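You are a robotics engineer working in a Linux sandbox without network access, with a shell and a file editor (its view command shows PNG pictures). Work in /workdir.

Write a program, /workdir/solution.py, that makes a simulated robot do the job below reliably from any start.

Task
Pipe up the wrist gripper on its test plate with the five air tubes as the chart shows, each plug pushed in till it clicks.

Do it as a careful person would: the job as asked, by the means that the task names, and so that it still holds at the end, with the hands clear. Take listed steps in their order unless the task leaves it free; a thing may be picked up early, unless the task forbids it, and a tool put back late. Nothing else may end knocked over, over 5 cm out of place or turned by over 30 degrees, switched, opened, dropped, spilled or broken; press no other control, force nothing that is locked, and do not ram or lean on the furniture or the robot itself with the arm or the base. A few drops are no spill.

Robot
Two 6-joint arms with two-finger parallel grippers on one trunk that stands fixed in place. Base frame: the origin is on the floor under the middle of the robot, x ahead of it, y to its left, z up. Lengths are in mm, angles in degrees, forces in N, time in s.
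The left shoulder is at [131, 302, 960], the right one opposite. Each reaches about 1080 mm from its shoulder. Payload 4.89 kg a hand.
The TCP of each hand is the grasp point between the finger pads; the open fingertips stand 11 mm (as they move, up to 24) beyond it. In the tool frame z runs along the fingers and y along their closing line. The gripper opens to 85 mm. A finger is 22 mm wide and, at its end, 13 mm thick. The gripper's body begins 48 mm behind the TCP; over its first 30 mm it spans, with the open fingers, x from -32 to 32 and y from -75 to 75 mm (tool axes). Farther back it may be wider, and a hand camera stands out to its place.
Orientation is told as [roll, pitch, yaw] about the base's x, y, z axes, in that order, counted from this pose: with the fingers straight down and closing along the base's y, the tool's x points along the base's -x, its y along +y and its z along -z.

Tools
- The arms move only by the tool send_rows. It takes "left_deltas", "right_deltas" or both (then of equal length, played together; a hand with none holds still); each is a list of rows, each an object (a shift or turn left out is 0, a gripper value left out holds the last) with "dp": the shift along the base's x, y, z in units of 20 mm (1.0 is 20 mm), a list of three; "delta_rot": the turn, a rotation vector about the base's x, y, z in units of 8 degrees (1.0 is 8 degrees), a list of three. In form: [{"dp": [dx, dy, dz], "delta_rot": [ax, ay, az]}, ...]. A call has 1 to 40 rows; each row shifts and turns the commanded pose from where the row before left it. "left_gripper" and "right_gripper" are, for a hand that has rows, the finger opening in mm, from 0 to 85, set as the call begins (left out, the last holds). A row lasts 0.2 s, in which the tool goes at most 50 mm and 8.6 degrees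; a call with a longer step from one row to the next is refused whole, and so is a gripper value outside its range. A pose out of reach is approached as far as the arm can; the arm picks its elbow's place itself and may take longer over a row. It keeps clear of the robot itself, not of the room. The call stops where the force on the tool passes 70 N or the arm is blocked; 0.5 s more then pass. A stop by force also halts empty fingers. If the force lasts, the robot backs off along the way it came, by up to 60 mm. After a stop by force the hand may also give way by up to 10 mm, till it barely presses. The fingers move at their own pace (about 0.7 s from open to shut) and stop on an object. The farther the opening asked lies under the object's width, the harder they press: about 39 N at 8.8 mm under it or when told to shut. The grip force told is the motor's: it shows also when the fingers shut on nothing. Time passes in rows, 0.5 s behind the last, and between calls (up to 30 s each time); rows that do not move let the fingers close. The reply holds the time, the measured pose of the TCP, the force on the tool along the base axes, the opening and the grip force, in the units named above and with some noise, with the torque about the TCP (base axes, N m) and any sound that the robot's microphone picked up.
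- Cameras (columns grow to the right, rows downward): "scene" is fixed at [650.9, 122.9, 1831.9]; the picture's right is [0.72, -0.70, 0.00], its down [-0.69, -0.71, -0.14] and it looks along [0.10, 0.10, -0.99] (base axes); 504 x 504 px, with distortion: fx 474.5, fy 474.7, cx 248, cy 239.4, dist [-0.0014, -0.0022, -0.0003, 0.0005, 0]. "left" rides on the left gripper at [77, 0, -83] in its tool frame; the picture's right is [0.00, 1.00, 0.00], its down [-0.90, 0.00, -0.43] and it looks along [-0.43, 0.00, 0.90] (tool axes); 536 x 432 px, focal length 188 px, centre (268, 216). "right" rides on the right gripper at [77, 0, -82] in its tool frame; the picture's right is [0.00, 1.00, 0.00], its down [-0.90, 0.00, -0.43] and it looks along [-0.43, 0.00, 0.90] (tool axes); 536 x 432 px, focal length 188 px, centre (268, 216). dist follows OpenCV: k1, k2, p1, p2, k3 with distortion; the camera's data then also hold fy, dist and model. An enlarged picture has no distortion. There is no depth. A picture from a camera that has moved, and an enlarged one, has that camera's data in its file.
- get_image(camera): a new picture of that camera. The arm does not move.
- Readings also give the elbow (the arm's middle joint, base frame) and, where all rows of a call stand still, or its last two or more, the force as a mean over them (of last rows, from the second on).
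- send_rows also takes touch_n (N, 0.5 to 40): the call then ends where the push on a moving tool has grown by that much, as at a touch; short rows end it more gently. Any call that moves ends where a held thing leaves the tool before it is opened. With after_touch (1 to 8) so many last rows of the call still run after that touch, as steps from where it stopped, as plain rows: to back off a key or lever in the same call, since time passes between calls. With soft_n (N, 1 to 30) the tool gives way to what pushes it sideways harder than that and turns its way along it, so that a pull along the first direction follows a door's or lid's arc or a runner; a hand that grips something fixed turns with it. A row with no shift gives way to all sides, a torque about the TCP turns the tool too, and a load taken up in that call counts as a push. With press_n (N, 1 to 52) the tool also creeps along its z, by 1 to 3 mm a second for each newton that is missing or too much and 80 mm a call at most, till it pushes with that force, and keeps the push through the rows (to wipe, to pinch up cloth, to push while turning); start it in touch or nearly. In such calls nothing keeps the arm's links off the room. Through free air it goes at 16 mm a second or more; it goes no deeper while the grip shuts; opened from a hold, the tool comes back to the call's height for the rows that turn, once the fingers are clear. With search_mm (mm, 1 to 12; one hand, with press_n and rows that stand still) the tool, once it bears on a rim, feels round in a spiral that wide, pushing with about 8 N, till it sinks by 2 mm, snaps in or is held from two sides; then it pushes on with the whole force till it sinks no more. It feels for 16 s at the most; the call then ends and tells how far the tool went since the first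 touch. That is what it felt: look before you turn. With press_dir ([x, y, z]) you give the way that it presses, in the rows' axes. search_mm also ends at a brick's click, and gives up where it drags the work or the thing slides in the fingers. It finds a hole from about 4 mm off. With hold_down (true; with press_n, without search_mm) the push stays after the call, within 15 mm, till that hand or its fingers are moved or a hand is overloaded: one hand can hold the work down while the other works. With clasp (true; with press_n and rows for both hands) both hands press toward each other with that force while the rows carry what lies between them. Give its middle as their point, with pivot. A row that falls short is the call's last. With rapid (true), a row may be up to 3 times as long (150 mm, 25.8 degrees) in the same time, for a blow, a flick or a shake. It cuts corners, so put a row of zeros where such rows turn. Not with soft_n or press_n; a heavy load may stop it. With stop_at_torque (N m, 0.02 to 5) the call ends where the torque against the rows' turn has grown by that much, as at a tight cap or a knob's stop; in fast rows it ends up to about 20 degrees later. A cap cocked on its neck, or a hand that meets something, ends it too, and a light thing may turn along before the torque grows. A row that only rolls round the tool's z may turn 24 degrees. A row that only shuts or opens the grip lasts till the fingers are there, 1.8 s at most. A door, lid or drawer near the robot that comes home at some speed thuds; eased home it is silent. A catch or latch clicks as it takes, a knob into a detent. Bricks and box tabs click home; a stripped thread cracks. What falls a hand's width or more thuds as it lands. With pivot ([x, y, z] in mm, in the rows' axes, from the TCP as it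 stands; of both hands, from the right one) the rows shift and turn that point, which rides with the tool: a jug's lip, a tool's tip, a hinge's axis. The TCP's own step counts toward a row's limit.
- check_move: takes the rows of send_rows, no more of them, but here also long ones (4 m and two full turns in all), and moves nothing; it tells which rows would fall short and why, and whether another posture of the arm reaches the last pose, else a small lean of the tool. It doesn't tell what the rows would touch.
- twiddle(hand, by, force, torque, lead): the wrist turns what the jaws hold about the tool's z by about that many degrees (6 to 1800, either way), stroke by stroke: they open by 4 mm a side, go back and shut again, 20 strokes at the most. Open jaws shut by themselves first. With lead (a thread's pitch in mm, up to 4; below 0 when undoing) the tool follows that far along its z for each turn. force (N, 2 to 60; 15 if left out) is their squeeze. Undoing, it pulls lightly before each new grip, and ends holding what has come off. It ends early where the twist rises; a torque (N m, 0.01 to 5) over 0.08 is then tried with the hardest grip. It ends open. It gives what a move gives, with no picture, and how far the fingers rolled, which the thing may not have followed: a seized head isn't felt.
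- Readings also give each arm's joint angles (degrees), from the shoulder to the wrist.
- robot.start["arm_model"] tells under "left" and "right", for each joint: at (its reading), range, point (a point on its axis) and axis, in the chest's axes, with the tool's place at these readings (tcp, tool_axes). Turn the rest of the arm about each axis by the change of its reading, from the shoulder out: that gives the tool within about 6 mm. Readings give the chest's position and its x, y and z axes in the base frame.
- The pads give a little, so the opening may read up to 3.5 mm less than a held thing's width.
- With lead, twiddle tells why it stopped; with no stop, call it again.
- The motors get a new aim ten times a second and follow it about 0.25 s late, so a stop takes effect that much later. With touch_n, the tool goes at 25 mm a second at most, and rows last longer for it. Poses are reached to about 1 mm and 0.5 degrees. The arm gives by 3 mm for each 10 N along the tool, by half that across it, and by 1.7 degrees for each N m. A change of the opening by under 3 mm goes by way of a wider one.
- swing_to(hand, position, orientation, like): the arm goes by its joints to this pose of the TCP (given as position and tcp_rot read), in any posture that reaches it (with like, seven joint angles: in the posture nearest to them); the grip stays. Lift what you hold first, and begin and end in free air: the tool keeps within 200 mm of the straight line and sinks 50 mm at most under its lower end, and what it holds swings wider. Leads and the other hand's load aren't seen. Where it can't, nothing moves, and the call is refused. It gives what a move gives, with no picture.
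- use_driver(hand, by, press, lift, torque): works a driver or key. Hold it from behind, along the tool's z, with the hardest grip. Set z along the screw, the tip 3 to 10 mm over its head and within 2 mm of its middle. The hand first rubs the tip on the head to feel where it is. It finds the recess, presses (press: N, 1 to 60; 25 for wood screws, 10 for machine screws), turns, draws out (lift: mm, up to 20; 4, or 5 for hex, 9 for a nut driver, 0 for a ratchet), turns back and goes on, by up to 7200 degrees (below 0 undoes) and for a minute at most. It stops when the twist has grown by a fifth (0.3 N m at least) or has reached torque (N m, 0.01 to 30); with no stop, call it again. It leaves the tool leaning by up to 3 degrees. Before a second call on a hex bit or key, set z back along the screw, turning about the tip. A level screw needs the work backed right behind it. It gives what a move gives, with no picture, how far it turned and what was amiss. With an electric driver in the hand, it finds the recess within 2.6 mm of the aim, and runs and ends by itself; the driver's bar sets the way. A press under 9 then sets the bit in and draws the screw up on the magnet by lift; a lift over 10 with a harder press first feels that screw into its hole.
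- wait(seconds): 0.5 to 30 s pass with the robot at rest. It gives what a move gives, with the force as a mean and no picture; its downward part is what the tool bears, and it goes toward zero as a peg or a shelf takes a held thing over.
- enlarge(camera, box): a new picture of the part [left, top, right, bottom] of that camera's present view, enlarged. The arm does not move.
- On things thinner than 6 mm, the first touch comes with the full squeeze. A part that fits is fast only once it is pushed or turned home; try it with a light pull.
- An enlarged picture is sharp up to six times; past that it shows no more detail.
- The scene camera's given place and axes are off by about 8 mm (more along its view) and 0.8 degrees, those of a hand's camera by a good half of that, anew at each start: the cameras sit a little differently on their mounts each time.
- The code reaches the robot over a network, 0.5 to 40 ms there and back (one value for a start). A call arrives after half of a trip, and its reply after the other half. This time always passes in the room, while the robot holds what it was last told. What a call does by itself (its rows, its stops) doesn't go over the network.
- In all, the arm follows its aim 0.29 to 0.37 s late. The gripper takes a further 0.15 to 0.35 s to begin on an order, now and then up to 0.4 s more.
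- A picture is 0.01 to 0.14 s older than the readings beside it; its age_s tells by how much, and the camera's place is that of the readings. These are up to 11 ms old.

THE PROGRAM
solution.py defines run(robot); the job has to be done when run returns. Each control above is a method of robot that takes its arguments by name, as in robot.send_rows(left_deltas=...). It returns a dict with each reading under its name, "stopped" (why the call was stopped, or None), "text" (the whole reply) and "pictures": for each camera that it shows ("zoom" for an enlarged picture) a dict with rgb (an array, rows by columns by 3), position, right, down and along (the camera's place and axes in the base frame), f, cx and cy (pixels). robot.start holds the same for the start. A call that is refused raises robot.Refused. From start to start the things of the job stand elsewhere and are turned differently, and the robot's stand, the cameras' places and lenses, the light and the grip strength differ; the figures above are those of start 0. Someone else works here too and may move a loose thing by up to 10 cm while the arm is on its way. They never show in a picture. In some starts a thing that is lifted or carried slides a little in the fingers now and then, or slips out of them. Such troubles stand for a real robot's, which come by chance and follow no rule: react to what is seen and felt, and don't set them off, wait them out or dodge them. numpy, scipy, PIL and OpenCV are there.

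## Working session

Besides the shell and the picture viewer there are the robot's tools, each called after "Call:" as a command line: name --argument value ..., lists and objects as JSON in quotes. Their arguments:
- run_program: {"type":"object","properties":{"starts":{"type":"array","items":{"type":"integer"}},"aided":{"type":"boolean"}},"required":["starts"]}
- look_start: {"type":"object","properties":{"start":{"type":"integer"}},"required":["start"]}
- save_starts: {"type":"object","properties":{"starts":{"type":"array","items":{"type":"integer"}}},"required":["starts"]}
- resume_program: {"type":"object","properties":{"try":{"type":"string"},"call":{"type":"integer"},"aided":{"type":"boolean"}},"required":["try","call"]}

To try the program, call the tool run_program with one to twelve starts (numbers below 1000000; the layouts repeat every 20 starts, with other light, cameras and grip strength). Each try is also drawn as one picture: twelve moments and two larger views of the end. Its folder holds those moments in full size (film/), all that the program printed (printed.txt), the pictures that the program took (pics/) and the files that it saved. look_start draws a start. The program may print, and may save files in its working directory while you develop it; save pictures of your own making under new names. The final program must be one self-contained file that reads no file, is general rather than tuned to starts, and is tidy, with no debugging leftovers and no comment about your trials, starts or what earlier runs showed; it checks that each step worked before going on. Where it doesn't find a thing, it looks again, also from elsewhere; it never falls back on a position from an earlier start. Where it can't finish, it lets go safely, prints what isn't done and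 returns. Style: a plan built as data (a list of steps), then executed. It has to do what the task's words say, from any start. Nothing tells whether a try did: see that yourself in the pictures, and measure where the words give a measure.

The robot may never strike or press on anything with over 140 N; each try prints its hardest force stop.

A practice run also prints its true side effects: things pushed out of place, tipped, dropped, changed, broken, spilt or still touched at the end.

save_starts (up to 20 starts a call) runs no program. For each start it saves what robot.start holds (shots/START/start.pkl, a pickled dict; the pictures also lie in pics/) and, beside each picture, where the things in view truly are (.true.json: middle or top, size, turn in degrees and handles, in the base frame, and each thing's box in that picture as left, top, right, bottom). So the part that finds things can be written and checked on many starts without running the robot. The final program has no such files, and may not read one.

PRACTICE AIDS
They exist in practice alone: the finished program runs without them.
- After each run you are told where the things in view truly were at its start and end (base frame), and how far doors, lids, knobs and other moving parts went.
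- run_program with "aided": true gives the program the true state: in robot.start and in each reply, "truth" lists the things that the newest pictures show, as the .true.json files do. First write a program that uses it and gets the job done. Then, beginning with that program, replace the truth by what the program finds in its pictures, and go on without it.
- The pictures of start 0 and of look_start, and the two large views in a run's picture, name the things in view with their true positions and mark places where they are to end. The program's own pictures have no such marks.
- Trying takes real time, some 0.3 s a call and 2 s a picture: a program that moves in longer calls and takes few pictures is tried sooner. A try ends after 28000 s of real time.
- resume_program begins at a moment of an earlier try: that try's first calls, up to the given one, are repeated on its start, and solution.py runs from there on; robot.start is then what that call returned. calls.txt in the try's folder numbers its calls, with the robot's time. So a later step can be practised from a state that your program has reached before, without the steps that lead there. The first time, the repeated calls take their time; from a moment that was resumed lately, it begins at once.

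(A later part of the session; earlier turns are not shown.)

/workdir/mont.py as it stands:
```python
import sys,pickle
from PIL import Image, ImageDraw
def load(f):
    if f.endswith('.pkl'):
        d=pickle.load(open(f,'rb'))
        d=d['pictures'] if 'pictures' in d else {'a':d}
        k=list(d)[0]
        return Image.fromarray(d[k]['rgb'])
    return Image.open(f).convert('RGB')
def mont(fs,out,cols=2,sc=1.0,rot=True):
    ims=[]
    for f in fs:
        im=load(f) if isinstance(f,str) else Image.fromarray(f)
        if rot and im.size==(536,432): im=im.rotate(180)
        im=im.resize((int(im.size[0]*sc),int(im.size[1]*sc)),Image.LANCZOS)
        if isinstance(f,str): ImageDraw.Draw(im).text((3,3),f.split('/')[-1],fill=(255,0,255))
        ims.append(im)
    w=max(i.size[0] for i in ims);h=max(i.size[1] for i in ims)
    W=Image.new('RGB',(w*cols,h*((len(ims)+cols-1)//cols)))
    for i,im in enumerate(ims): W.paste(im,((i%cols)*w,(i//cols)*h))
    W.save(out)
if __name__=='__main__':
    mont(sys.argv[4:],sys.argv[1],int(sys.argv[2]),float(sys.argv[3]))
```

```bash
cd /workdir; sed -n 480,831p src/e_job.py
```

```text
            self.pinched += [pull.point] * 4
            arm.nudge(0.3 * (start - arm.aim[0]), step=15)
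            arm.move(np.r_[arm.aim[0][:2], floor], step=10, touch_n=5)
        self.last_seen[pull.colour] = pull.plug.front

    def drag(self, wanted, courses, view, surcharge=lambda pull: 0):
        """Pinches one of these tubes and takes it to a free place. Tells whether it found a way."""
        middle = np.concatenate(list(courses.values()))[:, 1].mean()
        views = [view, self.overlook(view.position - np.copysign(130, view.position[1]) * Y, middle)]
        pulls = [pull for colour, course in courses.items()
                 for pull in self.pulls(colour, raise_course(course, views, colour), views, colour != wanted)]
        pull, grasp = self.choose_pull(sorted(pulls, key=lambda pull: pull.cost + surcharge(pull)), wanted)
        if not pull:
            return False
        self.pinched.append(pull.point)
        if grasp.arm is self.right:
            self.left.park()
        try:
            self.make_pull(pull, grasp)
        finally:
            self.let_go(grasp.arm, TUBE_OPENING, SHED_HEIGHT if self.entered else CLEAR_HEIGHT)
            if grasp.arm is self.right:
                self.right.park()
        return True

    def clear_lane(self, wanted, view):
        """Pulls a tube aside that would be buried under those that go in before it. Tells whether it did."""
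        def is_in_lane(colour, course):
            if is_short(colour):
                return within(course, [LANE], 30).any()
            return within(course[[2, -2][:self.loose_ends(colour)]], [LANE]).any()

        courses = self.courses_of([other for other in other_colours(wanted) if self.loose_ends(other)], view)
        courses = {colour: course for colour, course in courses.items()
                   if len(course) > 7 * self.loose_ends(colour) + 6 and is_in_lane(colour, course)}
        return bool(courses) and self.drag(wanted, courses, view)

    def make_room(self, wanted):
        for _ in range(3):
            try:
                if not self.clear_lane(wanted, self.overlook(LOOKOUTS[1], LOOKOUTS[1][1] + 40)):
                    return
            except Trouble as trouble:
                print(f'Clearing the bench in front of the rig: {trouble}.')

    def inner_first(self, colour, plugs, view):
        """Of a tube's two loose plugs the one next to the port is to go in first: the other then trails outside.

        The way that the tube bends tells which leg is the left one, since the legs may lie crossed.
        """
        if len(plugs) < 2:
            return plugs
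        first, second = plugs
        legs = [trace_tube(view, colour, plug.at(-31), plug.yaw + 180) for plug in plugs]
        side = np.diff([bending(leg[:int(0.75 * TUBE_LENGTHS[colour] / PACE)]) for leg in legs])[0]
        if abs(side) < 120:
            side = (second.front - first.front) @ first.axes[:, 1]
        return plugs if side * ((first.front + second.front) / 2 - self.mouth)[1] > 0 else plugs[::-1]

    def takeable(self, plugs, tried, choosy):
        """Those of a tube's loose plugs that the hand should get at where they lie."""
        if choosy and len(plugs) == 2:
            plugs = plugs[:1] if np.linalg.norm(plugs[0].at(HOLD) - plugs[1].at(HOLD)) > 25 else []
        return [plug for plug in plugs if self.barrel_grasp(plug) and not count_near(plug.front, tried, 20)]

    def untangle(self, colour, plugs, view, stuck, choosy):
        """Makes a pull if a tube is stuck where it lies, or if another one covers it. Tells whether it did."""
        def surcharge(pull):  # it is best to lift the upper tube off, close to the crossing
            if pull.colour == colour:
                return 0 if stuck else 150
            crossing = course[cdist(course, covering[pull.colour]).min(1).argmin()]
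            return 1.5 * max(np.linalg.norm(pull.point - crossing) - 60, 0)

        course = self.free_course(colour, plugs, view)
        if course is None:
            return False
        covering = self.covering_tubes(colour, course, view) if choosy else {}
        return bool(covering or stuck) and self.drag(colour, {colour: course, **covering}, view, surcharge)

    def fetch(self, colour):
        """Ends with a plug of this colour in the left hand, and gives its pose as it was taken."""
        tried, phantoms = [], []  # places at which no plug could be taken, and at which there was none
        for attempt in range(14):
            sighting, choosy = self.search(colour, phantoms), attempt < 5
            plugs = self.inner_first(colour, sighting.plugs, sighting.view)
            options = self.takeable(plugs, tried, choosy)
            try:
                if attempt < 3 and self.clear_lane(colour, sighting.view):
                    tried = []
                elif self.untangle(colour, options or plugs, sighting.view, not options, choosy):
                    tried = []
                elif options := options or self.takeable(plugs, tried, False):
                    tried.append(options[0].front)
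                    plug = self.pick(options[0], colour)
                    if plug:
                        return plug
                    phantoms.append(options[0].front)
                elif plugs:
                    tried, phantoms = [], phantoms + [plug.front for plug in plugs]
                else:
                    break
            except Trouble as trouble:
                print(f'Taking the {colour} tube: {trouble}.')
                self.let_go(self.left)
        raise Trouble(f'no {colour} plug could be taken')

    # Plugging in

    def carry(self, position, axes=None, step=25, **options):
        arrived = self.left.move(position, axes, step=step, **options)
        if self.left.width < 10:
            raise Trouble('the plug slipped out of the fingers')
        if not arrived:
            raise Trouble('the hand was stopped on its way')

    @staticmethod
    def hand_pose(held, tip):
        """The hand's pose that lays a held plug level along the ports, its stem's tip at a point."""
        return tip - turn(0, held.pitch, 0) @ held.at(STEM_LENGTH), attitude(tilt=-held.pitch)

    def cruising_height(self, port):
        """The height at which the hand takes a plug over the tubes that are in, to a port."""
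        return max(PORTS[other][2] for other in (port, *self.entered)) + 43

    def stretch(self):
        """Lets a short tube hang from the held plug and lays it out again. That opens its bend, so that the other
        plug will stay out on the bench and not swing in against the rig."""
        self.carry(self.left.aim[0] + 45 * Z, step=15)
        for place in ((40, 330, 260), (40, 330, 170), (-20, 330, 90), (-20, 290, 20)):
            self.carry(place, DOWN, step=20, rest=2)

    def bring(self, held, port):
        """Carries a plug to the front of a port. It comes in from the side, so that the other end lags behind."""
        position, axes = self.hand_pose(held, PORTS[port] - STAND_OFF * X)
        here, height = self.left.pose[0], self.cruising_height(port)
        corner = np.array([position[0] - 12, here[1], height])
        back = min(here[0], 25) if within(here, [ON_RIG]) else here[0]  # out from under the manifold's ports
        self.carry((back, here[1], max(height, here[2] + 45)), step=15)
        if self.left.reaches(corner + 20 * X, axes):
            self.carry(corner, axes)
        self.carry((corner[0], position[1], height), axes)
        self.carry(position + 25 * Z, step=15)
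        self.carry(position, step=5, touch_n=12)

    def hold_view(self, held):
        """A close view of the plug between the fingers, in the hand's axes: forward, left, up."""
        arm = self.left
        view = arm.look(arm.pose[0] + arm.pose[1] @ DOWN @ held.at(-6), 6)
        view.position, view.axes = arm.camera(np.zeros(3), DOWN)
        return view

    @staticmethod
    def check_hold(view, held, colour):
        """Measures how the plug sits between the fingers now."""
        fitted, match = fit_held(held, view, colour)
        if match < 0.55 or not -24 < fitted.pitch < 14:
            raise Trouble('the plug has slid too far in the fingers')
        shift = (fitted.at(STEM_LENGTH) - held.at(STEM_LENGTH)) * (1, 0, 1)
        sight = unit((held.at(STEM_LENGTH) - view.position) * (1, 0, 1))
        across = shift - (shift @ sight) * sight  # one view tells little about depth
        if np.linalg.norm(across) < 1.2 and np.linalg.norm(shift) < 4 and abs(fitted.pitch - held.pitch) < 3.5:
            return Plug(held.front + across, 0.0, held.pitch)
        return Plug(fitted.front * (1, 0, 1), 0.0, fitted.pitch)

    def shake_off(self, position, axes, side, duck):
        """Gets a tube on this side of the stem out of the way, by ducking under it or by brushing it aside."""
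        brush = [(0, 0, 35), (0, -45 * side, 35), (0, -45 * side, -4), (0, 0, -4)]
        if duck or not self.is_clear(position + brush[2], axes):
            brush = [(-40, 0, 0), (-40, 0, -8), (0, 0, -8)]
        for offset in brush:
            self.carry(position + offset, axes, step=8, touch_n=12)

    def line_up(self, held, colour, port):
        """Holds the plug before a port, with no tube caught under its stem. Gives its pose between the fingers."""
        snags = 0
        for _ in range(5):
            view = self.hold_view(held)
            held, before = self.check_hold(view, held, colour), held
            position, axes = self.hand_pose(held, PORTS[port] - STAND_OFF * X)
            if not self.left.reaches(position + (STAND_OFF + 25) * X, axes):
                raise Trouble('the plug has turned too far in the fingers')
            side = snagged_side(view, held, colour)
            if side and snags < 3:
                self.shake_off(position, axes, side, duck=snags == 1)
                snags += 1
            elif np.linalg.norm(held.at(STEM_LENGTH) - before.at(STEM_LENGTH)) < 3:
                break
            self.carry(position, axes, step=5)
        return held

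    def enter(self, held, colour, port):
        """Puts the plug's stem into a port and pushes it in."""
        arm = self.left
        for attempt in range(3):
            held = self.line_up(held, colour, port)
            position, axes = self.hand_pose(held, PORTS[port])
            self.carry(position - 4 * X, axes, step=5, rest=1)
            arm.settle_at(position - 4 * X, (1.0, 0.4, 0.4))
            if attempt:  # it missed before, so now it feels for the bore
                arm.nudge(0 * X, rest=4, press_n=4, press_dir=list(self.frame.axes[:, 0]), search_mm=5)
                arm.move(arm.aim[0] + (arm.aim[1] - axes) @ DOWN @ held.at(STEM_LENGTH), axes, rest=2)
                inside = (arm.pose[0] - position)[0] > 1.5
            else:
                inside = arm.nudge((4 + FREE_DEPTH) * X, step=1, rest=2, touch_n=7)
            if inside and arm.force[0] > -9:
                self.push(port, position[0] + STEM_LENGTH + OVERDRIVE)
                if port in self.clicked or (arm.pose[0] - position)[0] > 9:
                    return
            self.carry(arm.aim[0] + (position[0] - STAND_OFF - arm.aim[0][0]) * X, step=3)
            self.carry(position - STAND_OFF * X, axes)
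        raise Trouble('the stem did not find the bore')

    def push(self, port, depth):
        """Pushes along the port till the hand is sent to depth, listens for the click, and eases off."""
        arm, clicks = self.left, self.left.clicks
        arm.nudge((depth - arm.pose[0][0]) * X, step=2, rest=2)
        arm.nudge((0.15 * arm.force[0] - 0.5) * X, step=3)
        if arm.clicks > clicks:
            self.clicked.add(port)

    def lay_down(self, port, side):
        """Lays what the left hand holds on the bench beside the rig."""
        arm, axes = self.left, attitude(50 * side)
        spot, height = np.array([-60, 200 * side, BENCH + FINGERTIP + 3]), self.cruising_height(port)
        arm.move((arm.aim[0][0] - 5, arm.aim[0][1], max(height, arm.aim[0][2])), step=10)
        arm.move((*spot[:2], height), axes, step=25)
        arm.move(spot + 25 * Z, step=25)
        arm.move(spot, step=5, touch_n=5)

    def seat_gaps(self, ports):
        """How far the barrels in these ports stand off their mouths; None for one that doesn't show."""
        middle = np.mean([PORTS[port] for port in ports], 0) - 15 * X
        views = []
        for side in (1, -1):
            self.left.travel(middle + (-10, 50 * side, 120), DOWN, rest=1, grip=85)
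            views.append(self.left.look(middle, 2.5 if len(ports) == 1 else 1.5))
        gaps = {}
        for port in ports:
            fits = [fit_plug(Plug(PORTS[port] - gap * X, 0.0), views, self.entered[port]) for gap in (0, 8)]
            plug, match = max(fits, key=lambda fit: fit[1])
            offset = PORTS[port] - plug.front
            gaps[port] = offset[0] if match > 0.35 and np.linalg.norm(offset[1:]) < 4 else None
        return gaps

    def press(self, port, gap):
        """Takes a fresh grip on a plug that stands off its port's mouth by gap, and pushes it home."""
        arm, home = self.left, PORTS[port] + (HOLD, 0, FINGERTIP - 6)
        arm.travel(home + (-gap, 0, 50), DOWN, grip=OPENING)
        self.take(Grasp(arm, home - gap * X, DOWN, 0, 3), OPENING, BARREL_WIDTHS)
        self.push(port, home[0] + OVERDRIVE + 2)
        self.let_go(arm)

    def press_home(self, port):
        """Finishes a plug that sticks in its port without having clicked."""
        gap = self.seat_gaps([port])[port]
        if gap is None or gap > STEM_LENGTH:
            del self.entered[port]
            raise Trouble('the plug is not in its port')
        self.press(port, gap)
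        if port not in self.clicked:
            gap = self.seat_gaps([port])[port]
            if gap is None or gap > SEATED:
                raise Trouble('the plug did not click')
            self.clicked.add(port)

    def connect(self, colour, port):
        if port not in self.entered:
            self.mouth = PORTS[port]
            self.leans = [lean for lean in LEANS if self.left.reaches(self.mouth + (13, 0, 18), attitude(tilt=lean))]
            plug = self.fetch(colour)
            position, axes = self.left.pose
            forward, _, up = (axes @ DOWN).T @ plug.axes[:, 0]
            held = Plug((axes @ DOWN).T @ (plug.front - position) * (1, 0, 1), 0.0, np.degrees(np.arctan2(up, forward)))
            try:
                if is_short(colour) and not self.ports_of(colour):
                    self.stretch()
                self.bring(held, port)
                self.enter(held, colour, port)
            except Exception:
                if self.left.width > 1.5:
                    self.lay_down(port, np.sign(plug.front[1]))
                raise
            self.entered[port] = colour
            self.let_go(self.left)
        if port not in self.clicked:
            self.press_home(port)

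    def inspect(self):
        """Looks over all plugs, strikes off those that have come loose, and gives the gaps of those that a tug has
        drawn back in their catches. Tubes may hide a plug; it is then suspect only if one was heard to pop out."""
        def is_off(gap, limit):
            return self.left.pops + self.right.pops > 0 if gap is None else gap > limit

        drawn_back = {}
        for height in sorted({PORTS[port][2] for port in self.clicked}):
            gaps = self.seat_gaps([port for port in PORTS if port in self.clicked and PORTS[port][2] == height])
            for port in [port for port, gap in gaps.items() if is_off(gap, SEATED)]:
                gap = self.seat_gaps([port])[port]
                if is_off(gap, LATCHED):
                    self.clicked.remove(port)
                elif is_off(gap, SEATED):
                    drawn_back[port] = gap
        return drawn_back

    # The whole job

    def missing(self, connections):
        return [(colour, port) for colour, port in connections if port not in self.clicked]

    def attempt(self, what, action, *arguments):
        """Tells whether an action worked out. If not, it says why and gets the hand clear."""
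        try:
            action(*arguments)
        except Exception as trouble:
            print(f'{what}: {trouble}.')
            self.let_go(self.left)
            return False
        return True

    def plug_in(self, connections):
        """Makes the connections in order; one that fails is tried again after the others."""
        for _ in range(3):
            failed = set()
            for colour, port in self.missing(connections):
                what = f'The {colour} tube to {port}'
                if colour not in failed and not self.attempt(what, self.connect, colour, port):
                    failed.add(colour)

    def make_good(self, connections):
        """Checks the finished work, and puts right what is amiss."""
        drawn_back = self.inspect()
        for _ in range(2):
            if drawn_back or self.missing(connections):
                for port, gap in drawn_back.items():
                    self.attempt(f'Pushing the plug in {port} home again', self.press, port, gap)
                self.plug_in(connections)
                drawn_back = self.inspect()

    def withdraw(self):
        for arm in (self.right, self.left):
            self.let_go(arm)
            arm.park()


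def run(robot):
    job = Job(robot)
    for name, *arguments in PLAN:
        if not job.attempt(f'Stopping at {name}', getattr(job, name), *arguments):
            break
    job.withdraw()
    for colour, port in job.missing(CONNECTIONS):
        print(f'Not done: the {colour} tube to {port}.')
```

```bash
cd /workdir; cat src/d_plug.py
```

```text
@dataclass
class Plug:
    """A plug's pose: the middle of its barrel's front face, and the heading and rise of its stem."""
    front: np.ndarray
    yaw: float
    pitch: float = 0.0
    score: float = 0.0  # how clearly it shows: about 1 for a plug in full view

    @property
    def axes(self):
        return turn(0, 0, self.yaw) @ turn(0, -self.pitch, 0)

    @property
    def vector(self):
        return np.r_[self.front, self.yaw, self.pitch]

    def at(self, along):
        return self.front + along * self.axes[:, 0]

    def moved(self, change):
        return Plug(self.front + change[:3], self.yaw + change[3], self.pitch + change[4])


def plug_filter(yaw, pitch):
    """Weights that respond to a barrel with a tube behind it and nothing of its colour beside or ahead of it."""
    along, across, _ = (grid(*[np.arange(-42, 42.1, pitch)] * 2, [0])[:, :, 0] @ turn(0, 0, yaw)).T
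    along, across = along.T, np.abs(across.T)
    zones = [(1.0, (np.abs(along) < 11) & (across > 2.5) & (across < 6.5)),
             (-0.5, (np.abs(along) < 16) & (across > 11) & (across < 15)),
             (-0.4, (along > 19) & (along < 30) & (across < 5)),
             (-0.2, (along < -22) & (along > -32) & (across > 5) & (across < 9)),
             (0.25, (along < -20) & (along > -38) & (across < 2.5))]
    return np.float32(sum(weight * zone / zone.sum() for weight, zone in zones))


def spot_plugs(views, colour, middle, half, heights, screens):
    """Rough poses of the plugs that all views show around middle, likeliest first. Screens are boxes to ignore."""
    pitch, yaws = 1.5, np.arange(-180, 180, 15)
    filters = np.stack([plug_filter(yaw, pitch) for yaw in yaws], -1)
    found = []
    for height in heights:
        plane = grid(*[np.arange(c - h, c + h, pitch) for c, h in zip(middle, half)], [height])[:, :, 0]
        overhead = np.min([view.read(view.likeness(colour), plane) for view in views], 0).astype(np.float32)
        for view in views:
            overhead[overhead > 0] *= ~view.hidden(plane[overhead > 0], screens, 1.5)
        solid = cv2.dilate(cv2.blur(cv2.erode(overhead, np.ones((4, 4))), (5, 5)), np.ones((5, 5)))
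        places = (solid > 0.2) & (cv2.blur(overhead, (25, 25)) < 0.8)  # thicker than a tube, yet no broad patch
        windows = sliding_window_view(np.pad(overhead, len(filters) // 2), filters.shape[:2])
        scores = np.zeros((*overhead.shape, len(yaws)), np.float32)
        scores[places] = np.tensordot(windows[places], filters)
        best = scores.max(-1) - 0.3 * ramp(solid, 0.5, 0.2)
        for i, j in np.argwhere((best > 0.65) & (best == cv2.dilate(best, np.ones((9, 9))))):
            yaw = float(yaws[scores[i, j].argmax()])
            found.append(Plug(plane[i, j] + 13.5 * heading(yaw), yaw, score=best[i, j]))
    plugs = []
    for plug in sorted(found, key=lambda plug: -plug.score):
        if all(np.linalg.norm((plug.at(-13) - other.at(-13))[:2]) > 11 for other in plugs):
            plugs.append(plug)
    return plugs


def outline(view, plug, circles, count=70):
    """Points (in the plug's axes) along the outline of a part of a plug, and the picture's outward normals there."""
    angles = np.linspace(0, 2 * np.pi, 48, endpoint=False)
    points = np.concatenate([np.c_[0 * angles + along, radius * np.cos(angles), radius * np.sin(angles)]
                             for along, radius in circles])
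    uv = view.project(plug.front + points @ plug.axes.T)
    hull = cv2.convexHull(np.float32(uv), returnPoints=False).ravel()
    hull = np.r_[hull, hull[0]]
    sides = np.diff(uv[hull], axis=0)
    lengths = np.r_[0, np.cumsum(np.linalg.norm(sides, axis=1))]
    stations = (np.arange(count) + 0.5) / count * lengths[-1]
    normals = unit(sides[np.searchsorted(lengths, stations) - 1] @ [[0, -1], [1, 0]])
    return np.array([np.interp(stations, lengths, points[hull, k]) for k in range(3)]).T, normals


def find_edges(view, colour, plug, reach, held):
    """Where a barrel's colour or a stem's steel ends, within reach mm of its expected outline."""
    points, normals = outline(view, plug, STEM if colour == 'steel' else BARREL)
    if held:  # the pads darken the barrel's flanks, and the barrel hides the stem's root
        seen = points[:, 0] > 9 if colour == 'steel' else np.abs(points[:, 1]) < 6.3
        points, normals = points[seen], normals[seen]
    scale = view.f / ((plug.front - view.position) @ view.axes[:, 2])
    offsets = np.arange(-reach - 1, reach + 1.01, 0.0625)
    uv = view.project(plug.front + points @ plug.axes.T)
    lines = uv[:, None] + scale * offsets[:, None] * normals[:, None]
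    like, tones = sample(view.likeness(colour), lines), sample(np.sqrt(cv2.GaussianBlur(view.rgb, (0, 0), 0.8)), lines)
    inner, outer = like[:, 4:-28], like[:, 28:-4]
    drop = inner * (1 - 0.6 * outer) if colour == 'steel' else np.maximum(inner - outer, 0)
    if colour == 'black':  # its shadow looks black too, but is lighter
        drop = np.maximum(drop, inner * ramp(tones[:, 28:-4, 2] / (tones[:, 4:-28, 2] + 0.1), 1.08, 1.25))
    strength = drop * np.linalg.norm(tones[:, 18:-14] - tones[:, 14:-18], axis=-1)
    peak = (strength * np.exp(-0.5 * (offsets[16:-16] / reach) ** 2)).argmax(1)
    good = drop[np.arange(len(peak)), peak] > 0.33
    return view, points[good], normals[good] / scale, (uv + scale * offsets[16 + peak, None] * normals)[good], len(good)


def fit_plug(plug, views, colour, expected=None, reaches=(6, 4, 3, 2, 1.5, 1)):
    """Refines a plug's pose on its outline, and gives the share of the outline that matches.

    A lying plug takes two views. For one that the fingers hold, one view and the expected pose are enough.
    """
    held = expected is not None
    anchor, leeway = (expected, (12, 3, 3, 3, 25)) if held else (plug, (40, 40, 40, 90, 60))
    for reach in reaches:
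        edges = [find_edges(view, part, plug, reach, held) for view in views for part in (colour, 'steel')[:1 + held]]

        def misses(change):
            trial = plug.moved(change)
            return [((view.project(trial.front + points @ trial.axes.T) - pixels) * normals).sum(1)
                    for view, points, normals, pixels, _ in edges]

        def errors(change):
            return np.concatenate(misses(change) + [(plug.vector + change - anchor.vector) / leeway / 4])

        change = least_squares(errors, np.zeros(5), loss='cauchy', f_scale=0.25 * reach).x
        matches = [(np.abs(miss) < 0.6 * reach).sum() / edge[-1] for miss, edge in zip(misses(change), edges)]
        plug = plug.moved(change)
    return plug, np.mean(matches) if held else min(matches)


def fit_held(expected, view, colour):
    """Like fit_plug, for a plug between the fingers that may have slid or turned there."""
    reaches = (3, 2, 1, 0.5)
    fits = [fit_plug(expected, [view], colour, expected, reaches[skip:]) for skip in (0, 2)]
    if max(match for _, match in fits) < 0.87:
        for along, pitch in grid([-5, 0, 5], [-24, -12, 0, 12, 24]).reshape(-1, 2):
            guess = Plug(expected.at(HOLD + along), 0.0, expected.pitch + pitch)
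            guess.front = guess.at(-HOLD)
            fits.append(fit_plug(guess, [view], colour, expected, reaches))
    return max(fits, key=lambda fit: fit[1] - 0.002 * abs(fit[0].pitch - expected.pitch) - 0.01 * abs(fit[0].yaw))


def snagged_side(view, plug, colour):
    """On which side of a held plug's stem another tube shows, where the barrel would pinch it: 1, -1 or 0 for none."""
    for side in (-1, 1):
        strip = grid(np.arange(1, 24), side * np.linspace(3.5, 9, 8), [-5]).reshape(-1, 3)
        if any(view.read(view.likeness(other), plug.front + strip @ plug.axes.T).mean() > 0.035
               for other in ('red', 'yellow', 'green') if other != colour):
            return side
    return 0


def trace_tube(view, colour, start, yaw):
    """Follows a tube through a view from a point on it, and gives its course as if it lay on the bench."""
    point, like = view.onto(start, BENCH + TUBE_RADIUS), view.likeness(colour)
    like = like - cv2.morphologyEx(like, cv2.MORPH_OPEN, np.ones((17, 17)))  # broad patches are no tubes
    bends, stretch = np.arange(-45, 46, 5.0), np.arange(2, 12.1, 2)[:, None]
    course, faint = [point], 0
    while len(course) < TUBE_LENGTHS[colour] / PACE + 10 and faint < 3:
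        first = point + heading(yaw + bends)[:, None, None] * stretch
        second = first[:, :, -1:] + heading(yaw + bends[:, None] + bends)[:, :, None] * stretch
        score = sum(view.read(like, leg).mean(-1) for leg in (first, second)) / 2
        best = (score - 0.002 * np.abs(bends[:, None]) - 0.002 * np.abs(bends)).max(1).argmax()
        faint = faint + 1 if score[best].max() < 0.3 else 0
        yaw += bends[best]
        point = point + PACE * heading(yaw)
        course.append(point)
    return np.array(course[:len(course) - faint])


def raise_course(course, views, colour):
    """Lifts the points of a course that was traced in one view to the heights at which a second view shows them."""
    heights = np.arange(BENCH + TUBE_RADIUS, 100, 2.0)
    points = views[0].onto(course[:, None], heights[:, None])
    misfit = 0.003 * (heights - heights[0]) - views[1].read(views[1].likeness(colour), points)
    bending = 0.015 * (heights[:, None] - heights) ** 2
    totals = [misfit[0]]
    for row in misfit[1:]:
        totals.append(row + (totals[-1] + bending).min(1))
    levels = [totals[-1].argmin()]
    for total in totals[-2::-1]:
        levels.append((total + bending[levels[-1]]).argmin())
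    return points[np.arange(len(course)), levels[::-1]]


def fit_tube(view, colour, point, yaw):
    """A point on the tube and its heading there, next to where it is expected, or None if it isn't there."""
    lines = grid(np.arange(-12, 12.1, 0.5), np.arange(-24, 25, 4)).reshape(-1, 2)
    middles, ahead = point + lines[:, :1] * heading(yaw + 90), heading(yaw + lines[:, 1])
    strips = middles[:, None] + ahead[:, None] * np.arange(-12, 13, 2)[:, None]
    aside = heading(yaw + lines[:, 1] + 90)[:, None]
    score = sum(weight * view.read(view.likeness(colour), strips + offset * aside).mean(1)
                for offset, weight in ((-6, -0.3), (-1.3, 0.4), (0, 0.2), (1.3, 0.4), (6, -0.3)))
    best = (score - 0.01 * np.abs(lines[:, 0])).argmax()
    return (middles[best], yaw + lines[best, 1]) if score[best] > 0.35 else None


def interruptions(view, colour, course):
    """The points along a course at which the tube's colour doesn't show."""
    line = np.linspace(course[:-1], course[1:], 8, endpoint=False, axis=1).reshape(-1, 3)
    across = heading(bearing(np.gradient(line, axis=0)) + 90)[:, None] * np.arange(-3, 3.1, 0.75)[:, None]
    return line[view.read(view.likeness(colour), line[:, None] + across, 1.0).max(1) < 0.52]


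def clutter(views, middle, yaw, along, across, merge):
    """The share that tubes and plugs cover of two level strips, one on each side of a line."""
    half = grid(np.arange(*along, 2), np.arange(*across, 1.5), [0]).reshape(-1, 3)
    points = np.r_[middle[:2], max(middle[2] - 3, BENCH + 3)] + np.r_[half, half * (1, -1, 1)] @ turn(0, 0, yaw).T
    colours = other_colours('black') if within(middle, [ON_RIG]) else COLOURS  # the rig has black parts of its own
    return merge([np.max([view.read(view.likeness(colour), points, 0.3) for colour in colours], 0)
                  for view in views], 0).mean()


def room_map(view, colours):
    """Gives a function that tells how far points on the bench lie from the nearest tube of these colours."""
    corner, pitch = np.array([-214, -480]), 2
    plane = grid(np.arange(corner[0], 230, pitch), np.arange(corner[1], 560, pitch), [BENCH + 3])[:, :, 0]
    taken = np.zeros(plane.shape[:2], bool)
    for colour in colours:
        taken |= view.read(view.likeness(colour), plane) > 0.5
    taken[taken] = ~view.hidden(plane[taken], RIG.values(), 5)
    distances = pitch * np.minimum(cv2.distanceTransform(np.uint8(~taken), cv2.DIST_L2, 3), 500)
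    return lambda points: sample(distances, ((points[..., :2] - corner) / pitch)[..., ::-1])


def drawn(nodes, frictions, pinches, shifts, twists, steps=7):
    """Where the nodes of a tube (x + jy) come to lie after each of a batch of pulls.

    The tube is a springy rod that slides on the bench; the frictions are given against its bending stiffness.
    """
    count, links = len(pinches), len(nodes) - 1
    lengths, rest = np.abs(np.diff(nodes)), np.unwrap(np.angle(np.diff(nodes)))
    spans = np.tri(links + 1, links, -1)
    spans = (spans - spans[pinches][:, None]) * lengths
    # The unknowns are the turn of each link and the shift of the pinched node.
    bends = np.diff(np.eye(links, links + 2), axis=0)
    stiffness = bends.T * np.where(np.abs(np.diff(rest)) > 0.45, 0.3, 1) @ bends / lengths.mean()  # a kink is softer
    lifted = np.abs(np.arange(links + 1) - pinches[:, None]) < 7
    driven = np.eye(links + 2)[pinches] + np.r_[np.zeros(links), 1, 1]
    drive = np.c_[np.tile(np.radians(twists)[:, None], links), shifts.real, shifts.imag] / steps
    state, slides = np.zeros((count, links + 2)), np.ones((count, links + 1))
    for grip in [1000] * steps + [0, 0]:
        rates = np.concatenate([1j * spans * np.exp(1j * (rest + state[:, None, :links])),
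                                np.tile([1, 1j], (count, links + 1, 1))], -1)
        rates, slides = np.concatenate([rates.real, rates.imag], 1), slides + 5
        rubbing = frictions * ~(lifted & (grip > 0))
        for _ in range(3):
            drag = rates.transpose(0, 2, 1) * np.tile(rubbing / (slides + 0.1), 2)[:, None] @ rates
            change = np.linalg.solve(stiffness + drag + grip * driven[:, None] * np.eye(links + 2),
                                     (grip * driven * drive - state @ stiffness)[..., None])
            slides = np.hypot(*np.split((rates @ change)[..., 0], 2, axis=1))
        state += change[..., 0] / np.maximum(np.abs(change[:, :links]).max(1) / 0.4, 1)
    places = (spans * np.exp(1j * (rest + state[:, None, :links]))).sum(-1)
    return places + (nodes[pinches] + state[:, links:] @ (1, 1j))[:, None]


def after_pulls(course, anchors, indices, shifts, twists):
    """Every second point of a course after each of a batch of pulls; anchors holds its other end, if that is fixed."""
    points = course[::2]
    frictions = np.full(len(points), TUBE_FRICTION)
    frictions[:3] = PLUG_FRICTION
    for anchor in anchors:  # it leaves the port straight and curves round to the end of the course
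        share = np.linspace(0, 1, 11)[1:, None]
        bow = (1 - share) ** 2 * points[-1] + 2 * share * (1 - share) * (anchor - 110 * X) + share ** 2 * anchor
        points, frictions = np.r_[points, bow], np.r_[frictions, np.zeros(8), 1, 1]
    frictions[-3:] = np.maximum(frictions[-3:], PLUG_FRICTION)
    nodes = drawn(points @ (1, 1j, 0), frictions, indices // 2, shifts @ (1, 1j, 0), twists)[:, :len(course[::2])]
    return np.stack([nodes.real, nodes.imag, np.full(nodes.shape, BENCH + RADIUS)], -1)
```

```bash
cd /workdir; cat src/b_arm.py; cat dev1.py; cat devz.py; cat q4.py; cat lg.sh; cat top2.py; ls runs | tail -5
```

```text
class Chain:
    """An arm's kinematics, to tell which poses it reaches."""

    def __init__(self, model, chest):
        joints = [i for i, axis in enumerate(model['axis']) if any(axis)]
        self.rest, self.limits, self.axes, points = (
            np.array(model[key], float)[joints] for key in ('at', 'range', 'axis', 'point'))
        self.points, self.tcp, self.tool = points + chest, model['tcp'] + chest, np.array(model['tool_axes']).T
        self.limits[2, 0] = 15  # the elbow stays bent

    def forward(self, angles):
        axes, shift, points, directions = np.eye(3), np.zeros(3), [], []
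        turns = Rotation.from_rotvec(self.axes * np.radians(angles - self.rest)[:, None]).as_matrix()
        for joint, point, axis in zip(turns, self.points, self.axes):
            points.append(axes @ point + shift)
            directions.append(axes @ axis)
            shift, axes = shift + axes @ (point - joint @ point), axes @ joint
        return axes @ self.tcp + shift, axes @ self.tool, np.array(points), np.array(directions)

    def reaches(self, position, axes):
        angles = self.rest
        for _ in range(30):
            tcp, tool, points, directions = self.forward(angles)
            error = np.r_[position - tcp, 300 * np.radians(turn_vector(axes @ tool.T))]
            if np.linalg.norm(error) < 1:
                return True
            jacobian = np.r_[np.cross(directions, tcp - points).T, 300 * directions.T]
            step = np.degrees(jacobian.T @ np.linalg.solve(jacobian @ jacobian.T + 100 * np.eye(6), error))
            angles = np.clip(angles + step * min(1, 20 / np.abs(step).max()), *self.limits.T)
        return False


class Arm:
    """One arm with its gripper and camera, commanded in the rig's frame."""

    CAMERA_PLACE = np.array([77.0, 0.0, -82.5])
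    CAMERA_AXES = turn(0, -25.5, 0) @ turn(0, 0, 90)

    def __init__(self, robot, name, frame):
        self.robot, self.name, self.frame, self.reply = robot, name, frame, robot.start
        self.chest = np.array(robot.start['chest position'], float)
        self.chain = Chain(robot.start['arm_model'][name], self.chest)
        self.lens = robot.start['pictures'][name]
        self.mount = np.zeros(6)  # how the camera sits off its nominal place: a shift and a turn
        self.commanded = self.measured
        self.bench_colour = None
        self.clicks = self.pops = 0

    @property
    def measured(self):
        angles = self.reply[self.name + '_tcp_rot']
        return (np.array(self.reply[self.name + '_position'], float),
                Rotation.from_euler('xyz', angles, degrees=True).as_matrix() @ DOWN)

    @property
    def pose(self):
        return self.frame.from_base(*self.measured)

    @property
    def aim(self):
        return self.frame.from_base(*self.commanded)

    @property
    def width(self):
        return self.reply[self.name + '_gripper_width']

    @property
    def force(self):
        return self.frame.axes.T @ self.reply[self.name + '_ft_force']

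    def reaches(self, position, axes):
        return self.chain.reaches(*self.frame.to_base(position, axes))

    def wrist_turn(self, position, axes):
        """How far a pose (base frame) has the hand turned against the arm's own heading."""
        return wrap(bearing(axes[:, 1]) - 90 - bearing(position - self.chain.points[0]))

    def move(self, position, axes=None, step=45.0, rest=0, grip=None, **options):
        """Goes straight to a pose, by step mm a row, and tells whether the move ran to its end."""
        goal = self.frame.to_base(np.asarray(position, float), self.aim[1] if axes is None else axes)
        swing = self.wrist_turn(*goal) - self.wrist_turn(*self.commanded)
        if abs(swing) > 160:  # the shorter way round might take the wrist against its stop
            for _ in range(2):
                self.move(self.aim[0], turn(0, 0, swing / 3) @ self.aim[1])
        shift, twist = goal[0] - self.commanded[0], turn_vector(goal[1] @ self.commanded[1].T)
        count = int(max(np.linalg.norm(shift) / step, np.linalg.norm(twist) / 8)) + 1
        rows = [{'dp': list(shift / count / 20), 'delta_rot': list(twist / count / 8)}] * count + [{}] * rest
        if grip is not None:
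            options[self.name + '_gripper'] = grip
        for first in range(0, len(rows), 40):
            self.reply = self.robot.send_rows(**{self.name + '_deltas': rows[first:first + 40]}, **options)
            text = self.reply['text']
            sounds = ' '.join(line for line in text.splitlines() if 'heard' in line)
            self.clicks += 'snap' in sounds or 'click' in sounds
            self.pops += 'pop' in sounds
            if self.reply['stopped'] or 'out of reach' in text or 'search_mm' in options:
                self.commanded = self.measured
                return False
        self.commanded = goal
        return True

    def nudge(self, offset, **options):
        return self.move(self.aim[0] + offset, **options)

    def settle_at(self, position, tolerance):
        """Corrects the small error that a move leaves."""
        for _ in range(4):
            error = position - self.pose[0]
            if (np.abs(error) < tolerance).all():
                return
            self.nudge(error, rest=1)
        if np.linalg.norm(position - self.pose[0]) > 2:
            raise Trouble(f'the {self.name} hand did not get to its place')

    def grip(self, opening):
        self.nudge(np.zeros(3), grip=opening, rest=4)
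        return self.width

    def camera(self, position, axes, mount=None):
        mount = self.mount if mount is None else mount
        return position + axes @ (self.CAMERA_PLACE + mount[:3]), axes @ turn(*mount[3:]) @ self.CAMERA_AXES

    def look(self, target, zoom):
        """An enlarged picture around a point."""
        size = np.array(self.lens['rgb'].shape[1::-1])
        middle = View(self.lens, *self.camera(*self.pose)).project(target)
        corner = np.clip(middle - size / zoom / 2, 0, size - size / zoom)
        box = [round(float(value)) for value in (*corner, *(corner + size / zoom))]
        picture = self.robot.enlarge(camera=self.name, box=box)['pictures']['zoom']
        view = View(picture, *self.camera(*self.pose), self.bench_colour)
        view.hand = self.measured
        return view

    def travel(self, position, axes, **options):
        """Goes to a pose by way of a height that is clear of the rig and its tubes."""
        here = self.aim[0]
        if np.linalg.norm((position - here)[:2]) > 1 and min(here[2], position[2]) < CLEAR_HEIGHT:
            if here[2] < CLEAR_HEIGHT:
                self.move([*here[:2], CLEAR_HEIGHT])
            if position[2] < CLEAR_HEIGHT:
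                self.move([*position[:2], CLEAR_HEIGHT], axes)
        return self.move(position, axes, **options)

    def park(self):
        side = 1 if self.name == 'left' else -1
        self.travel(*self.frame.from_base(self.chest + (480, 440 * side, 100), DOWN))




# ---------------- development wrapper
import pickle, time
np.set_printoptions(precision=1, suppress=True, linewidth=200)
FORCE = False
DROPS = 0
MISSES = 0
TUGS = 1
MAXT, MAXBAD, GIVEUP = 1900, 12, True
STATE = {'n': 0, 'truth': [], 't': 0}
_print = print
LOG = open('log.txt', 'w')
def log(*a): _print(*a, file=LOG, flush=True)
class Abort(BaseException): pass
def print(*a):
    _print(f"[{STATE['t']:.0f}s n{STATE['n']}]", *a); log('!!', *a); STATE['bad'] = STATE.get('bad', 0) + 1
def true_plugs(frame, colour, yaw=None):
    out = []
    for t in STATE['truth']:
        if t['name'] == colour + ' tube plug':
            y = t['yaw'] + 90 - turn_vector(frame.axes)[2]
            if yaw is not None and abs((y - yaw + 180) % 360 - 180) > 90: y += 180
            p = Plug(frame.axes.T @ (np.array(t['centre'], float) - frame.origin), (y + 180) % 360 - 180, t['tilt'] - 90)
            p.front = p.at(8); out.append(p)
    return out
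def save(kind, **data):
    STATE['n'] += 1
    def pack(v):
        if isinstance(v, View): return dict(rgb=v.rgb.astype(np.uint8), f=v.f, cx=v.centre[0], cy=v.centre[1], position=v.position, axes=v.axes, bench=v.bench_colour)
        if isinstance(v, Plug): return dict(front=v.front, yaw=v.yaw, pitch=v.pitch)
        if isinstance(v, list): return [pack(x) for x in v]
        return v
    job = STATE['job']
    data['truth'] = {c: pack(true_plugs(job.frame, c)) for c in COLOURS}
    data['entered'] = dict(job.entered)
    pickle.dump({k: pack(v) for k, v in data.items()}, open(f"{STATE['n']:03d}_{kind}.pkl", 'wb'))
    return STATE['n']
def fmt(p): return 'None' if p is None else f'({p.front[0]:.1f},{p.front[1]:.1f},{p.front[2]:.1f}) y{p.yaw:.0f} p{p.pitch:.1f}'
def short(ps): return ' '.join(f'({p.front[0]:.0f},{p.front[1]:.0f},{p.front[2]:.0f},y{p.yaw:.0f}' + (f',s{p.score:.2f})' if p.score else ')') for p in ps)
class Spy:
    def __init__(s, robot): s.r = robot; s.start = robot.start; s.Refused = robot.Refused; STATE['calls'] = 0
    def __getattr__(s, name):
        def call(**kw):
            rep = getattr(s.r, name)(**kw); STATE['calls'] += 1
            if 'truth' in rep and rep.get('pictures'): STATE['truth'] = rep['truth']
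            if 't' in rep: STATE['t'] = rep['t']
            if rep.get('stopped'): log('      STOP', STATE['t'], 'call', STATE['calls'], rep['stopped'][:110])
            for line in rep['text'].split('\n'):
                if 'heard' in line and 'snap' not in line: log('      ', line)
            return rep
        return call
def hook(cls, name):
    def deco(f):
        old = getattr(cls, name); setattr(cls, name, lambda *a, **k: f(old, *a, **k))
    return deco
def ghook(name):
    def deco(f):
        old = globals()[name]; globals()[name] = lambda *a, **k: f(old, *a, **k)
    return deco
@hook(Job, '__init__')
def _(old, s, robot): STATE['job'] = s; old(s, robot)
@hook(Job, 'calibrate_right')
def _(old, s):
    old(s); log('rig', s.frame.origin, turn_vector(s.frame.axes), 'mounts', s.left.mount, s.right.mount, s.left.bench_colour, s.right.bench_colour, 't', STATE['t'])
    pickle.dump((s.frame.origin, s.frame.axes, s.left.mount, s.right.mount, s.left.bench_colour, s.right.bench_colour), open('calib.pkl', 'wb'))
@hook(Job, 'connect')
def _(old, s, colour, port):
    STATE['colour'] = colour; log(colour, port, 't', STATE['t'], 'call', STATE['calls'])
    try: old(s, colour, port)
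    except Trouble as e:
        if 'could be taken' in str(e) and GIVEUP: print(colour, port, e); raise Abort
        raise
@hook(Job, 'loose_plugs')
def _(old, s, view, colour):
    if STATE.get('quiet'): return old(s, view, colour)
    if STATE['t'] > MAXT or STATE.get('bad', 0) > MAXBAD: raise Abort
    est = old(s, view, colour); n = save('over', view=view, colour=colour, ests=est)
    tr = [p for p in true_plugs(s.frame, colour) if all(np.linalg.norm(p.front - PORTS[k]) > 20 for k in s.entered)]
    log('  ', n, 'over', short(est), '| true', short(tr))
    return est
@hook(Job, 'measure')
def _(old, s, views, plug, colour):
    est = old(s, views, plug, colour)
    tr = min(true_plugs(s.frame, colour, (est or plug).yaw), key=lambda p: np.linalg.norm(p.front - plug.front), default=None)
    n = save('close', views=views, colour=colour, plug=plug, est=est, true=tr)
    log('  ', n, 'close', fmt(est), '| true', fmt(tr), 'crowd %.3f' % clutter(views, est.at(HOLD), est.yaw, (-12, 13), (10, 28), np.min) if est else '')
    return est
@hook(Job, 'take')
def _(old, s, g, *a):
    try: old(s, g, *a)
    finally: log('      take', g.arm.name, 'lean', g.lean, 'at', g.position, 'err', g.arm.pose[0] - g.position, 'w', g.arm.width, 'slack %.1f' % g.slack)
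@ghook('raise_course')
def _(old, course, views, colour):
    r = old(course, views, colour); n = save('course', views=views, colour=colour, courses=[r])
    log('  ', n, 'course', colour, len(r), round(r[:, 2].max())); return r
@hook(Job, 'choose_pull')
def _(old, s, *a):
    p, g = old(s, *a)
    log('      pull', len(a[0]), p and f'{p.colour} {g.arm.name} cost {p.cost:.0f} {p.point} -> {p.goal[:2]} twist {p.twist:.0f} lift {p.lift:.0f} plug {short([p.plug])}'); return p, g
@hook(Job, 'covering_tubes')
def _(old, s, *a):
    r = old(s, *a)
    if r: log('      covering', list(r))
    return r
@hook(Job, 'courses_of')
def _(old, s, *a):
    STATE['quiet'] = True; r = old(s, *a); STATE['quiet'] = False
    return r
@hook(Job, 'drag')
def _(old, s, wanted, courses, *a):
    if wanted not in courses: log('      LANE', list(courses))
    return old(s, wanted, courses, *a)
@ghook('snagged_side')
def _(old, *a):
    r = old(*a)
    if r: log('      SNAG', r)
    elif FORCE and a[2] in ('green', 'black') and STATE['job'].mouth[2] == 0 and a[2] not in STATE.setdefault('forced', []):
        STATE['forced'].append(a[2]); log('      forced SNAG'); return -1
    return r
@ghook('fit_tube')
def _(old, view, colour, point, yaw):
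    r = old(view, colour, point, yaw)
    if point[0] == -18: return r
    n = save('tube', view=view, colour=colour, point=point, yaw=yaw); log('  ', n, 'tube', point, round(yaw), r); return r
@ghook('fit_held')
def _(old, held, view, colour):
    est, match = old(held, view, colour)
    job = STATE['job']; position, axes = job.left.pose; up = axes @ DOWN
    p = min(true_plugs(job.frame, colour), key=lambda p: np.linalg.norm(p.at(-8) - position - 18 * axes[:, 2]), default=None); tr = None
    if p is not None:
        tr = Plug(up.T @ (p.at(-8) - position), 0, p.pitch - np.degrees(np.arcsin(up[2, 0]))); tr.front = tr.at(8)
    n = save('held', view=view, colour=colour, held=held, true=tr, est=est, pose=job.left.pose, tag='', local=True)
    log('  ', n, 'held', fmt(held), '| est', fmt(est), '%.2f' % match, '| true', fmt(tr), 'w', job.left.width)
    return est, match
@hook(Arm, 'move')
def _(old, s, *a, **k):
    before = s.pose[0]; r = old(s, *a, **k)
    if k.get('step') in (1, 2) and k.get('rest') == 2: log('      push by %.1f to' % (s.pose[0] - before)[0], s.pose[0], 'F', s.force, 'clicks', s.clicks)
    if 'search_mm' in k: log('      search', s.pose[0], s.force, s.reply['text'].split(chr(10))[0][:200], '|', s.reply['stopped'])
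    if 'out of reach' in s.reply['text']: log('REACH', s.name, np.array(a[0]), s.pose[0])
    return r
@hook(Job, 'seat_gaps')
def _(old, s, ports):
    STATE['views'] = []; r = old(s, ports); n = save('seat', views=STATE['views'], colour='', ports=ports)
    log('  ', n, 'gaps', {k: None if v is None else round(float(v), 1) for k, v in r.items()}); return r
@hook(Arm, 'look')
def _(old, s, *a):
    v = old(s, *a); STATE.setdefault('views', []).append(v); del STATE['views'][:-2]; return v
@hook(Job, 'wide_pictures')
def _(old, s):
    skip = 2 if int(s.robot.start['right_position'][0]) % 3 == 0 else 0
    for i, p in enumerate(old(s)):
        if i >= skip:
            pickle.dump(p, open(f'wide{i}.pkl', 'wb')); log('wide', i); yield p
@hook(Job, 'bring')
def _(old, s, held, port):
    if 'plan' not in STATE:
        STATE['rng'] = rng = np.random.default_rng(int(abs(s.robot.start['left_position'][0] * 10 + s.robot.start['right_position'][1] * 1000)))
        STATE['plan'] = list(rng.choice(list(PORTS), DROPS, replace=False, p=np.array([1] * 4 + [2] * 6) / 16))
    if port in STATE['plan']:
        STATE['plan'].remove(port); STATE['drop'] = STATE['rng'].choice([1, 2, 3, 3, 3, 4, 5])
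    try: old(s, held, port)
    finally: STATE['drop'] = 0
@hook(Job, 'carry')
def _(old, s, position, *a, **k):
    if STATE.get('drop'):
        STATE['drop'] -= 1
        if not STATE['drop']:
            arm = s.left; arm.move(arm.aim[0] + STATE['rng'].uniform(0.2, 1) * (position - arm.aim[0]), step=15)
            log('      DROP at', arm.pose[0]); arm.grip(22); arm.grip(0)
    return old(s, position, *a, **k)
_hand_pose = Job.hand_pose
Job.hand_pose = staticmethod(lambda held, tip: _hand_pose(held, tip + STATE.get('bias', 0)))
@hook(Job, 'enter')
def _(old, s, held, colour, port):
    rng = STATE['rng']
    if 'misses' not in STATE: STATE['misses'] = list(rng.choice(list(PORTS), MISSES, replace=False))
    if port in STATE['misses']:
        STATE['misses'].remove(port)
        STATE['bias'] = np.array([(-3, 0, 3), (2.7, 0, -2.7), (0, 2.5, 1), (0, -2.5, -1)][rng.integers(4)], float); log('      BIAS', STATE['bias'])
    try: old(s, held, colour, port)
    finally: STATE['bias'] = 0
@hook(Job, 'plugs_on_rig')
def _(old, s, view, colour):
    r = old(s, view, colour); log('      STRAY', short(r)); return r
@hook(Job, 'attempt')
def _(old, s, what, action, *a):
    def traced(*a):
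        try: return action(*a)
        except Trouble: raise
        except Exception:
            import traceback; log('CRASH', traceback.format_exc()); raise
    return old(s, what, traced, *a)
@hook(Job, 'push')
def _(old, s, port, depth):
    old(s, port, depth)
    if 'tugs' not in STATE: STATE['tugs'] = list(STATE['rng'].choice(list(PORTS), TUGS, replace=False, p=np.array([3] * 4 + [1] * 6) / 18))
    if port in STATE['tugs'] and port in s.clicked:
        STATE['tugs'].remove(port); a = s.left; x = a.pose[0][0]
        a.nudge(-3.4 * X, step=1, rest=1); log('      TUG', port, a.pose[0][0] - x, a.force)
@hook(Job, 'press')
def _(old, s, port, gap):
    log('      PRESS', port, gap); return old(s, port, gap)
real_run = run
def run(robot):
    global FORCE
    t = time.time(); FORCE = FORCE and int(robot.start['left_position'][0]) % 3 == 0
    try: real_run(Spy(robot))
    except Abort: _print('ABORT')
    _print('clicked', len(STATE['job'].clicked), 'heard', STATE['job'].left.clicks, 'real', round(time.time() - t), 'cpu', round(time.process_time()))

def run(robot):
    import os, re
    m = re.search(r'start(\d+)', os.getcwd()); start = int(m[1]) if m else int(abs(robot.start['left_position'][0] * 10))
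    variant = start // 20 % 4
    job = Job(Spy(robot)); arm = job.left
    job.locate_rig()
    view = job.overlook(LOOKOUTS[0]); courses = job.courses_of(['blue'], view); save('over', view=view, colour='blue', ests=[])
    c = courses['blue']; ends = c[[0, -1]]; want = ends[np.argsort(ends[:, 1])[variant % 2]]
    bend = c[cdist(c, ends).min(1).argmax()]; ahead = unit((ends.mean(0) - bend) * (1, 1, 0))
    old = arm.nudge
    def nudge(offset, **k):
        if offset[2] > 200 and variant >= 2:
            old(20 * Z, **k); offset = offset - 20 * Z + (ahead * 70 if variant == 2 else -ahead * 200)
        return old(offset, **k)
    arm.nudge = nudge
    job.drag('red', courses, view, lambda pull: 1000 * (pull.lift < 100) + 1000 * (np.linalg.norm(ends - pull.point, axis=1).argmin() != np.linalg.norm(ends - want, axis=1).argmin()))
    view = job.overlook(LOOKOUTS[0]); n = save('over', view=view, colour='blue', ests=[])
    _print('variant', variant, bool(m), n)
from dv import *
ims=[]
for d in sorted(glob.glob(f'runs/{sys.argv[1]}_*'),key=lambda d:int(d.split('start')[1])%80):
    fs=sorted(glob.glob(d+'/*_over.pkl'))
    if len(fs)<2: continue
    v=V(load(fs[-1])['view']);ims.append(topview(v,yr=(120,540),xr=(-230,240),res=1.6,tag=d[5:]))
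mont(ims,'v/a.png',6,1,rot=False)
grep -v "push by\|held\| tube \[\| course \|^rig" runs/$1*start$2/log.txt | grep -v "take left lean [05] at.*w 1[34]\|take.* w [23]\.[0-9]" | sed 's/-26.0//g; s/,-26,/,/g; s/stopped in row/row/; s/: the force on the tool changed.*//; s/  */ /g' | cut -c1-${3:-140}
from dv import *
ims=[]
for a in sys.argv[1:]:
    r,ns=a.split(':')
    for n in ns.split(','):
        f=glob.glob(f'runs/{r.replace("/","*start")}/{int(n):03d}_*.pkl')[0];d=load(f);tag=f[5:-4]+' '+d['colour']
        if 'over' in f or 'course' in f:
            v=V(d['view'] if 'over' in f else d['views'][0]);y=v.position[1];im=topview(v,yr=(y-320,y+320),xr=(-270,230),res=1.6,tag=tag)
            px=lambda p:(int((y+320-p[1])/1.6),int((230-p[0])/1.6))
            for p in d.get('ests',[]): cv2.circle(im,px(P(p).front),3,(255,0,255))
            for c in d.get('courses',[]):
                for q in c: cv2.circle(im,px(v.onto(q,-28)),1,(255,int(np.clip((q[2]+31)*4,0,255)),255))
            ims.append(im)
        else:
            for v in (d.get('views') or [d['view']])[-2:]:
                im=cv2.resize(np.ascontiguousarray(draw(V(v),[P(d.get('est'))])[::-1,::-1]),(400,322),interpolation=cv2.INTER_AREA);cv2.putText(im,tag,(2,12),0,0.4,(255,0,255));ims.append(im)
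mont(ims,'v/a.png',4,1,rot=False)
040_start155
040_start35
040_start55
040_start75
040_start95
```

```bash
cd /workdir; cat dv.py; ls runs | grep -E "start(8|28|48|68|88|108|128|148|168|188|208|13|33|53|73|93|113|133|153|173|193|213|19|39|59|79|99|119|139|159|179|199|219|15|35|55|75|95|115|135|155|175|195|215)$"
```

```text
from core import *
import pickle,glob,sys
from mont import mont
np.set_printoptions(precision=1,suppress=True,linewidth=200)
def V(d): return View(d,d['position'],d['axes'],d['bench'])
def P(d): return None if d is None else Plug(np.array(d['front']),d['yaw'],d['pitch'])
def load(f): return pickle.load(open(f,'rb'))
def fmt(p): return 'None' if p is None else f'({p.front[0]:.1f},{p.front[1]:.1f},{p.front[2]:.1f}) y{p.yaw:.0f} p{p.pitch:.1f}'
def topview(v,xr=(-240,240),yr=(-420,500),res=1.2,z=-28,tag=''):
    pl=grid(np.arange(xr[1],xr[0],-res),np.arange(yr[1],yr[0],-res),[z])[:,:,0]
    im=np.ascontiguousarray(v.read(v.rgb,pl).astype(np.uint8));cv2.putText(im,tag,(2,12),0,0.4,(255,0,255));return im
def draw(v,plugs,circles=(BARREL,STEM),sc=1):
    im=cv2.resize(v.rgb.astype(np.uint8),None,fx=sc,fy=sc,interpolation=cv2.INTER_CUBIC)
    for p,col in zip(plugs,[(255,0,255),(255,255,255),(0,255,0),(255,128,0)]*9):
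        if p is None: continue
        for c in circles:
            for u,w in v.project(p.front+outline(v,p,c,50)[0]@p.axes.T): cv2.circle(im,(int(round((u+.5)*sc-.5)),int(round((w+.5)*sc-.5))),0,col)
    return im
if __name__=='__main__':
    ims=[]
    for f in sys.argv[2:]:
        f=glob.glob(f'runs/{sys.argv[1]}*/{int(f):03d}_*.pkl')[0];d=load(f);tag=f.split('/')[-1]+' '+d['colour']
        if 'over' in f:
            v=V(d['view']);y=v.position[1];ims.append(topview(v,yr=(y-320,y+320),tag=tag))
        else:
            for v in d.get('views') or [d['view']]:
                im=np.ascontiguousarray(draw(V(v),[P(d.get('est'))])[::-1,::-1]);cv2.putText(im,tag,(2,12),0,0.4,(255,0,255));ims.append(im)
    mont(ims,'v/a.png',3,1,rot=False)
006_start19
006_start8
009_start15
019_start28
020_start33
020_start35
025_start28
025_start39
025_start48
026_start28
027_start53
027_start55
027_start59
027_start68
027_start88
029_start53
029_start55
029_start68
032_start108
032_start113
032_start115
033_start159
034_start148
035_start148
036_start173
037_start188
037_start193
038_start208
039_start213
039_start215
039_start219
040_start115
040_start135
040_start15
040_start155
040_start35
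040_start55
040_start75
040_start95
```

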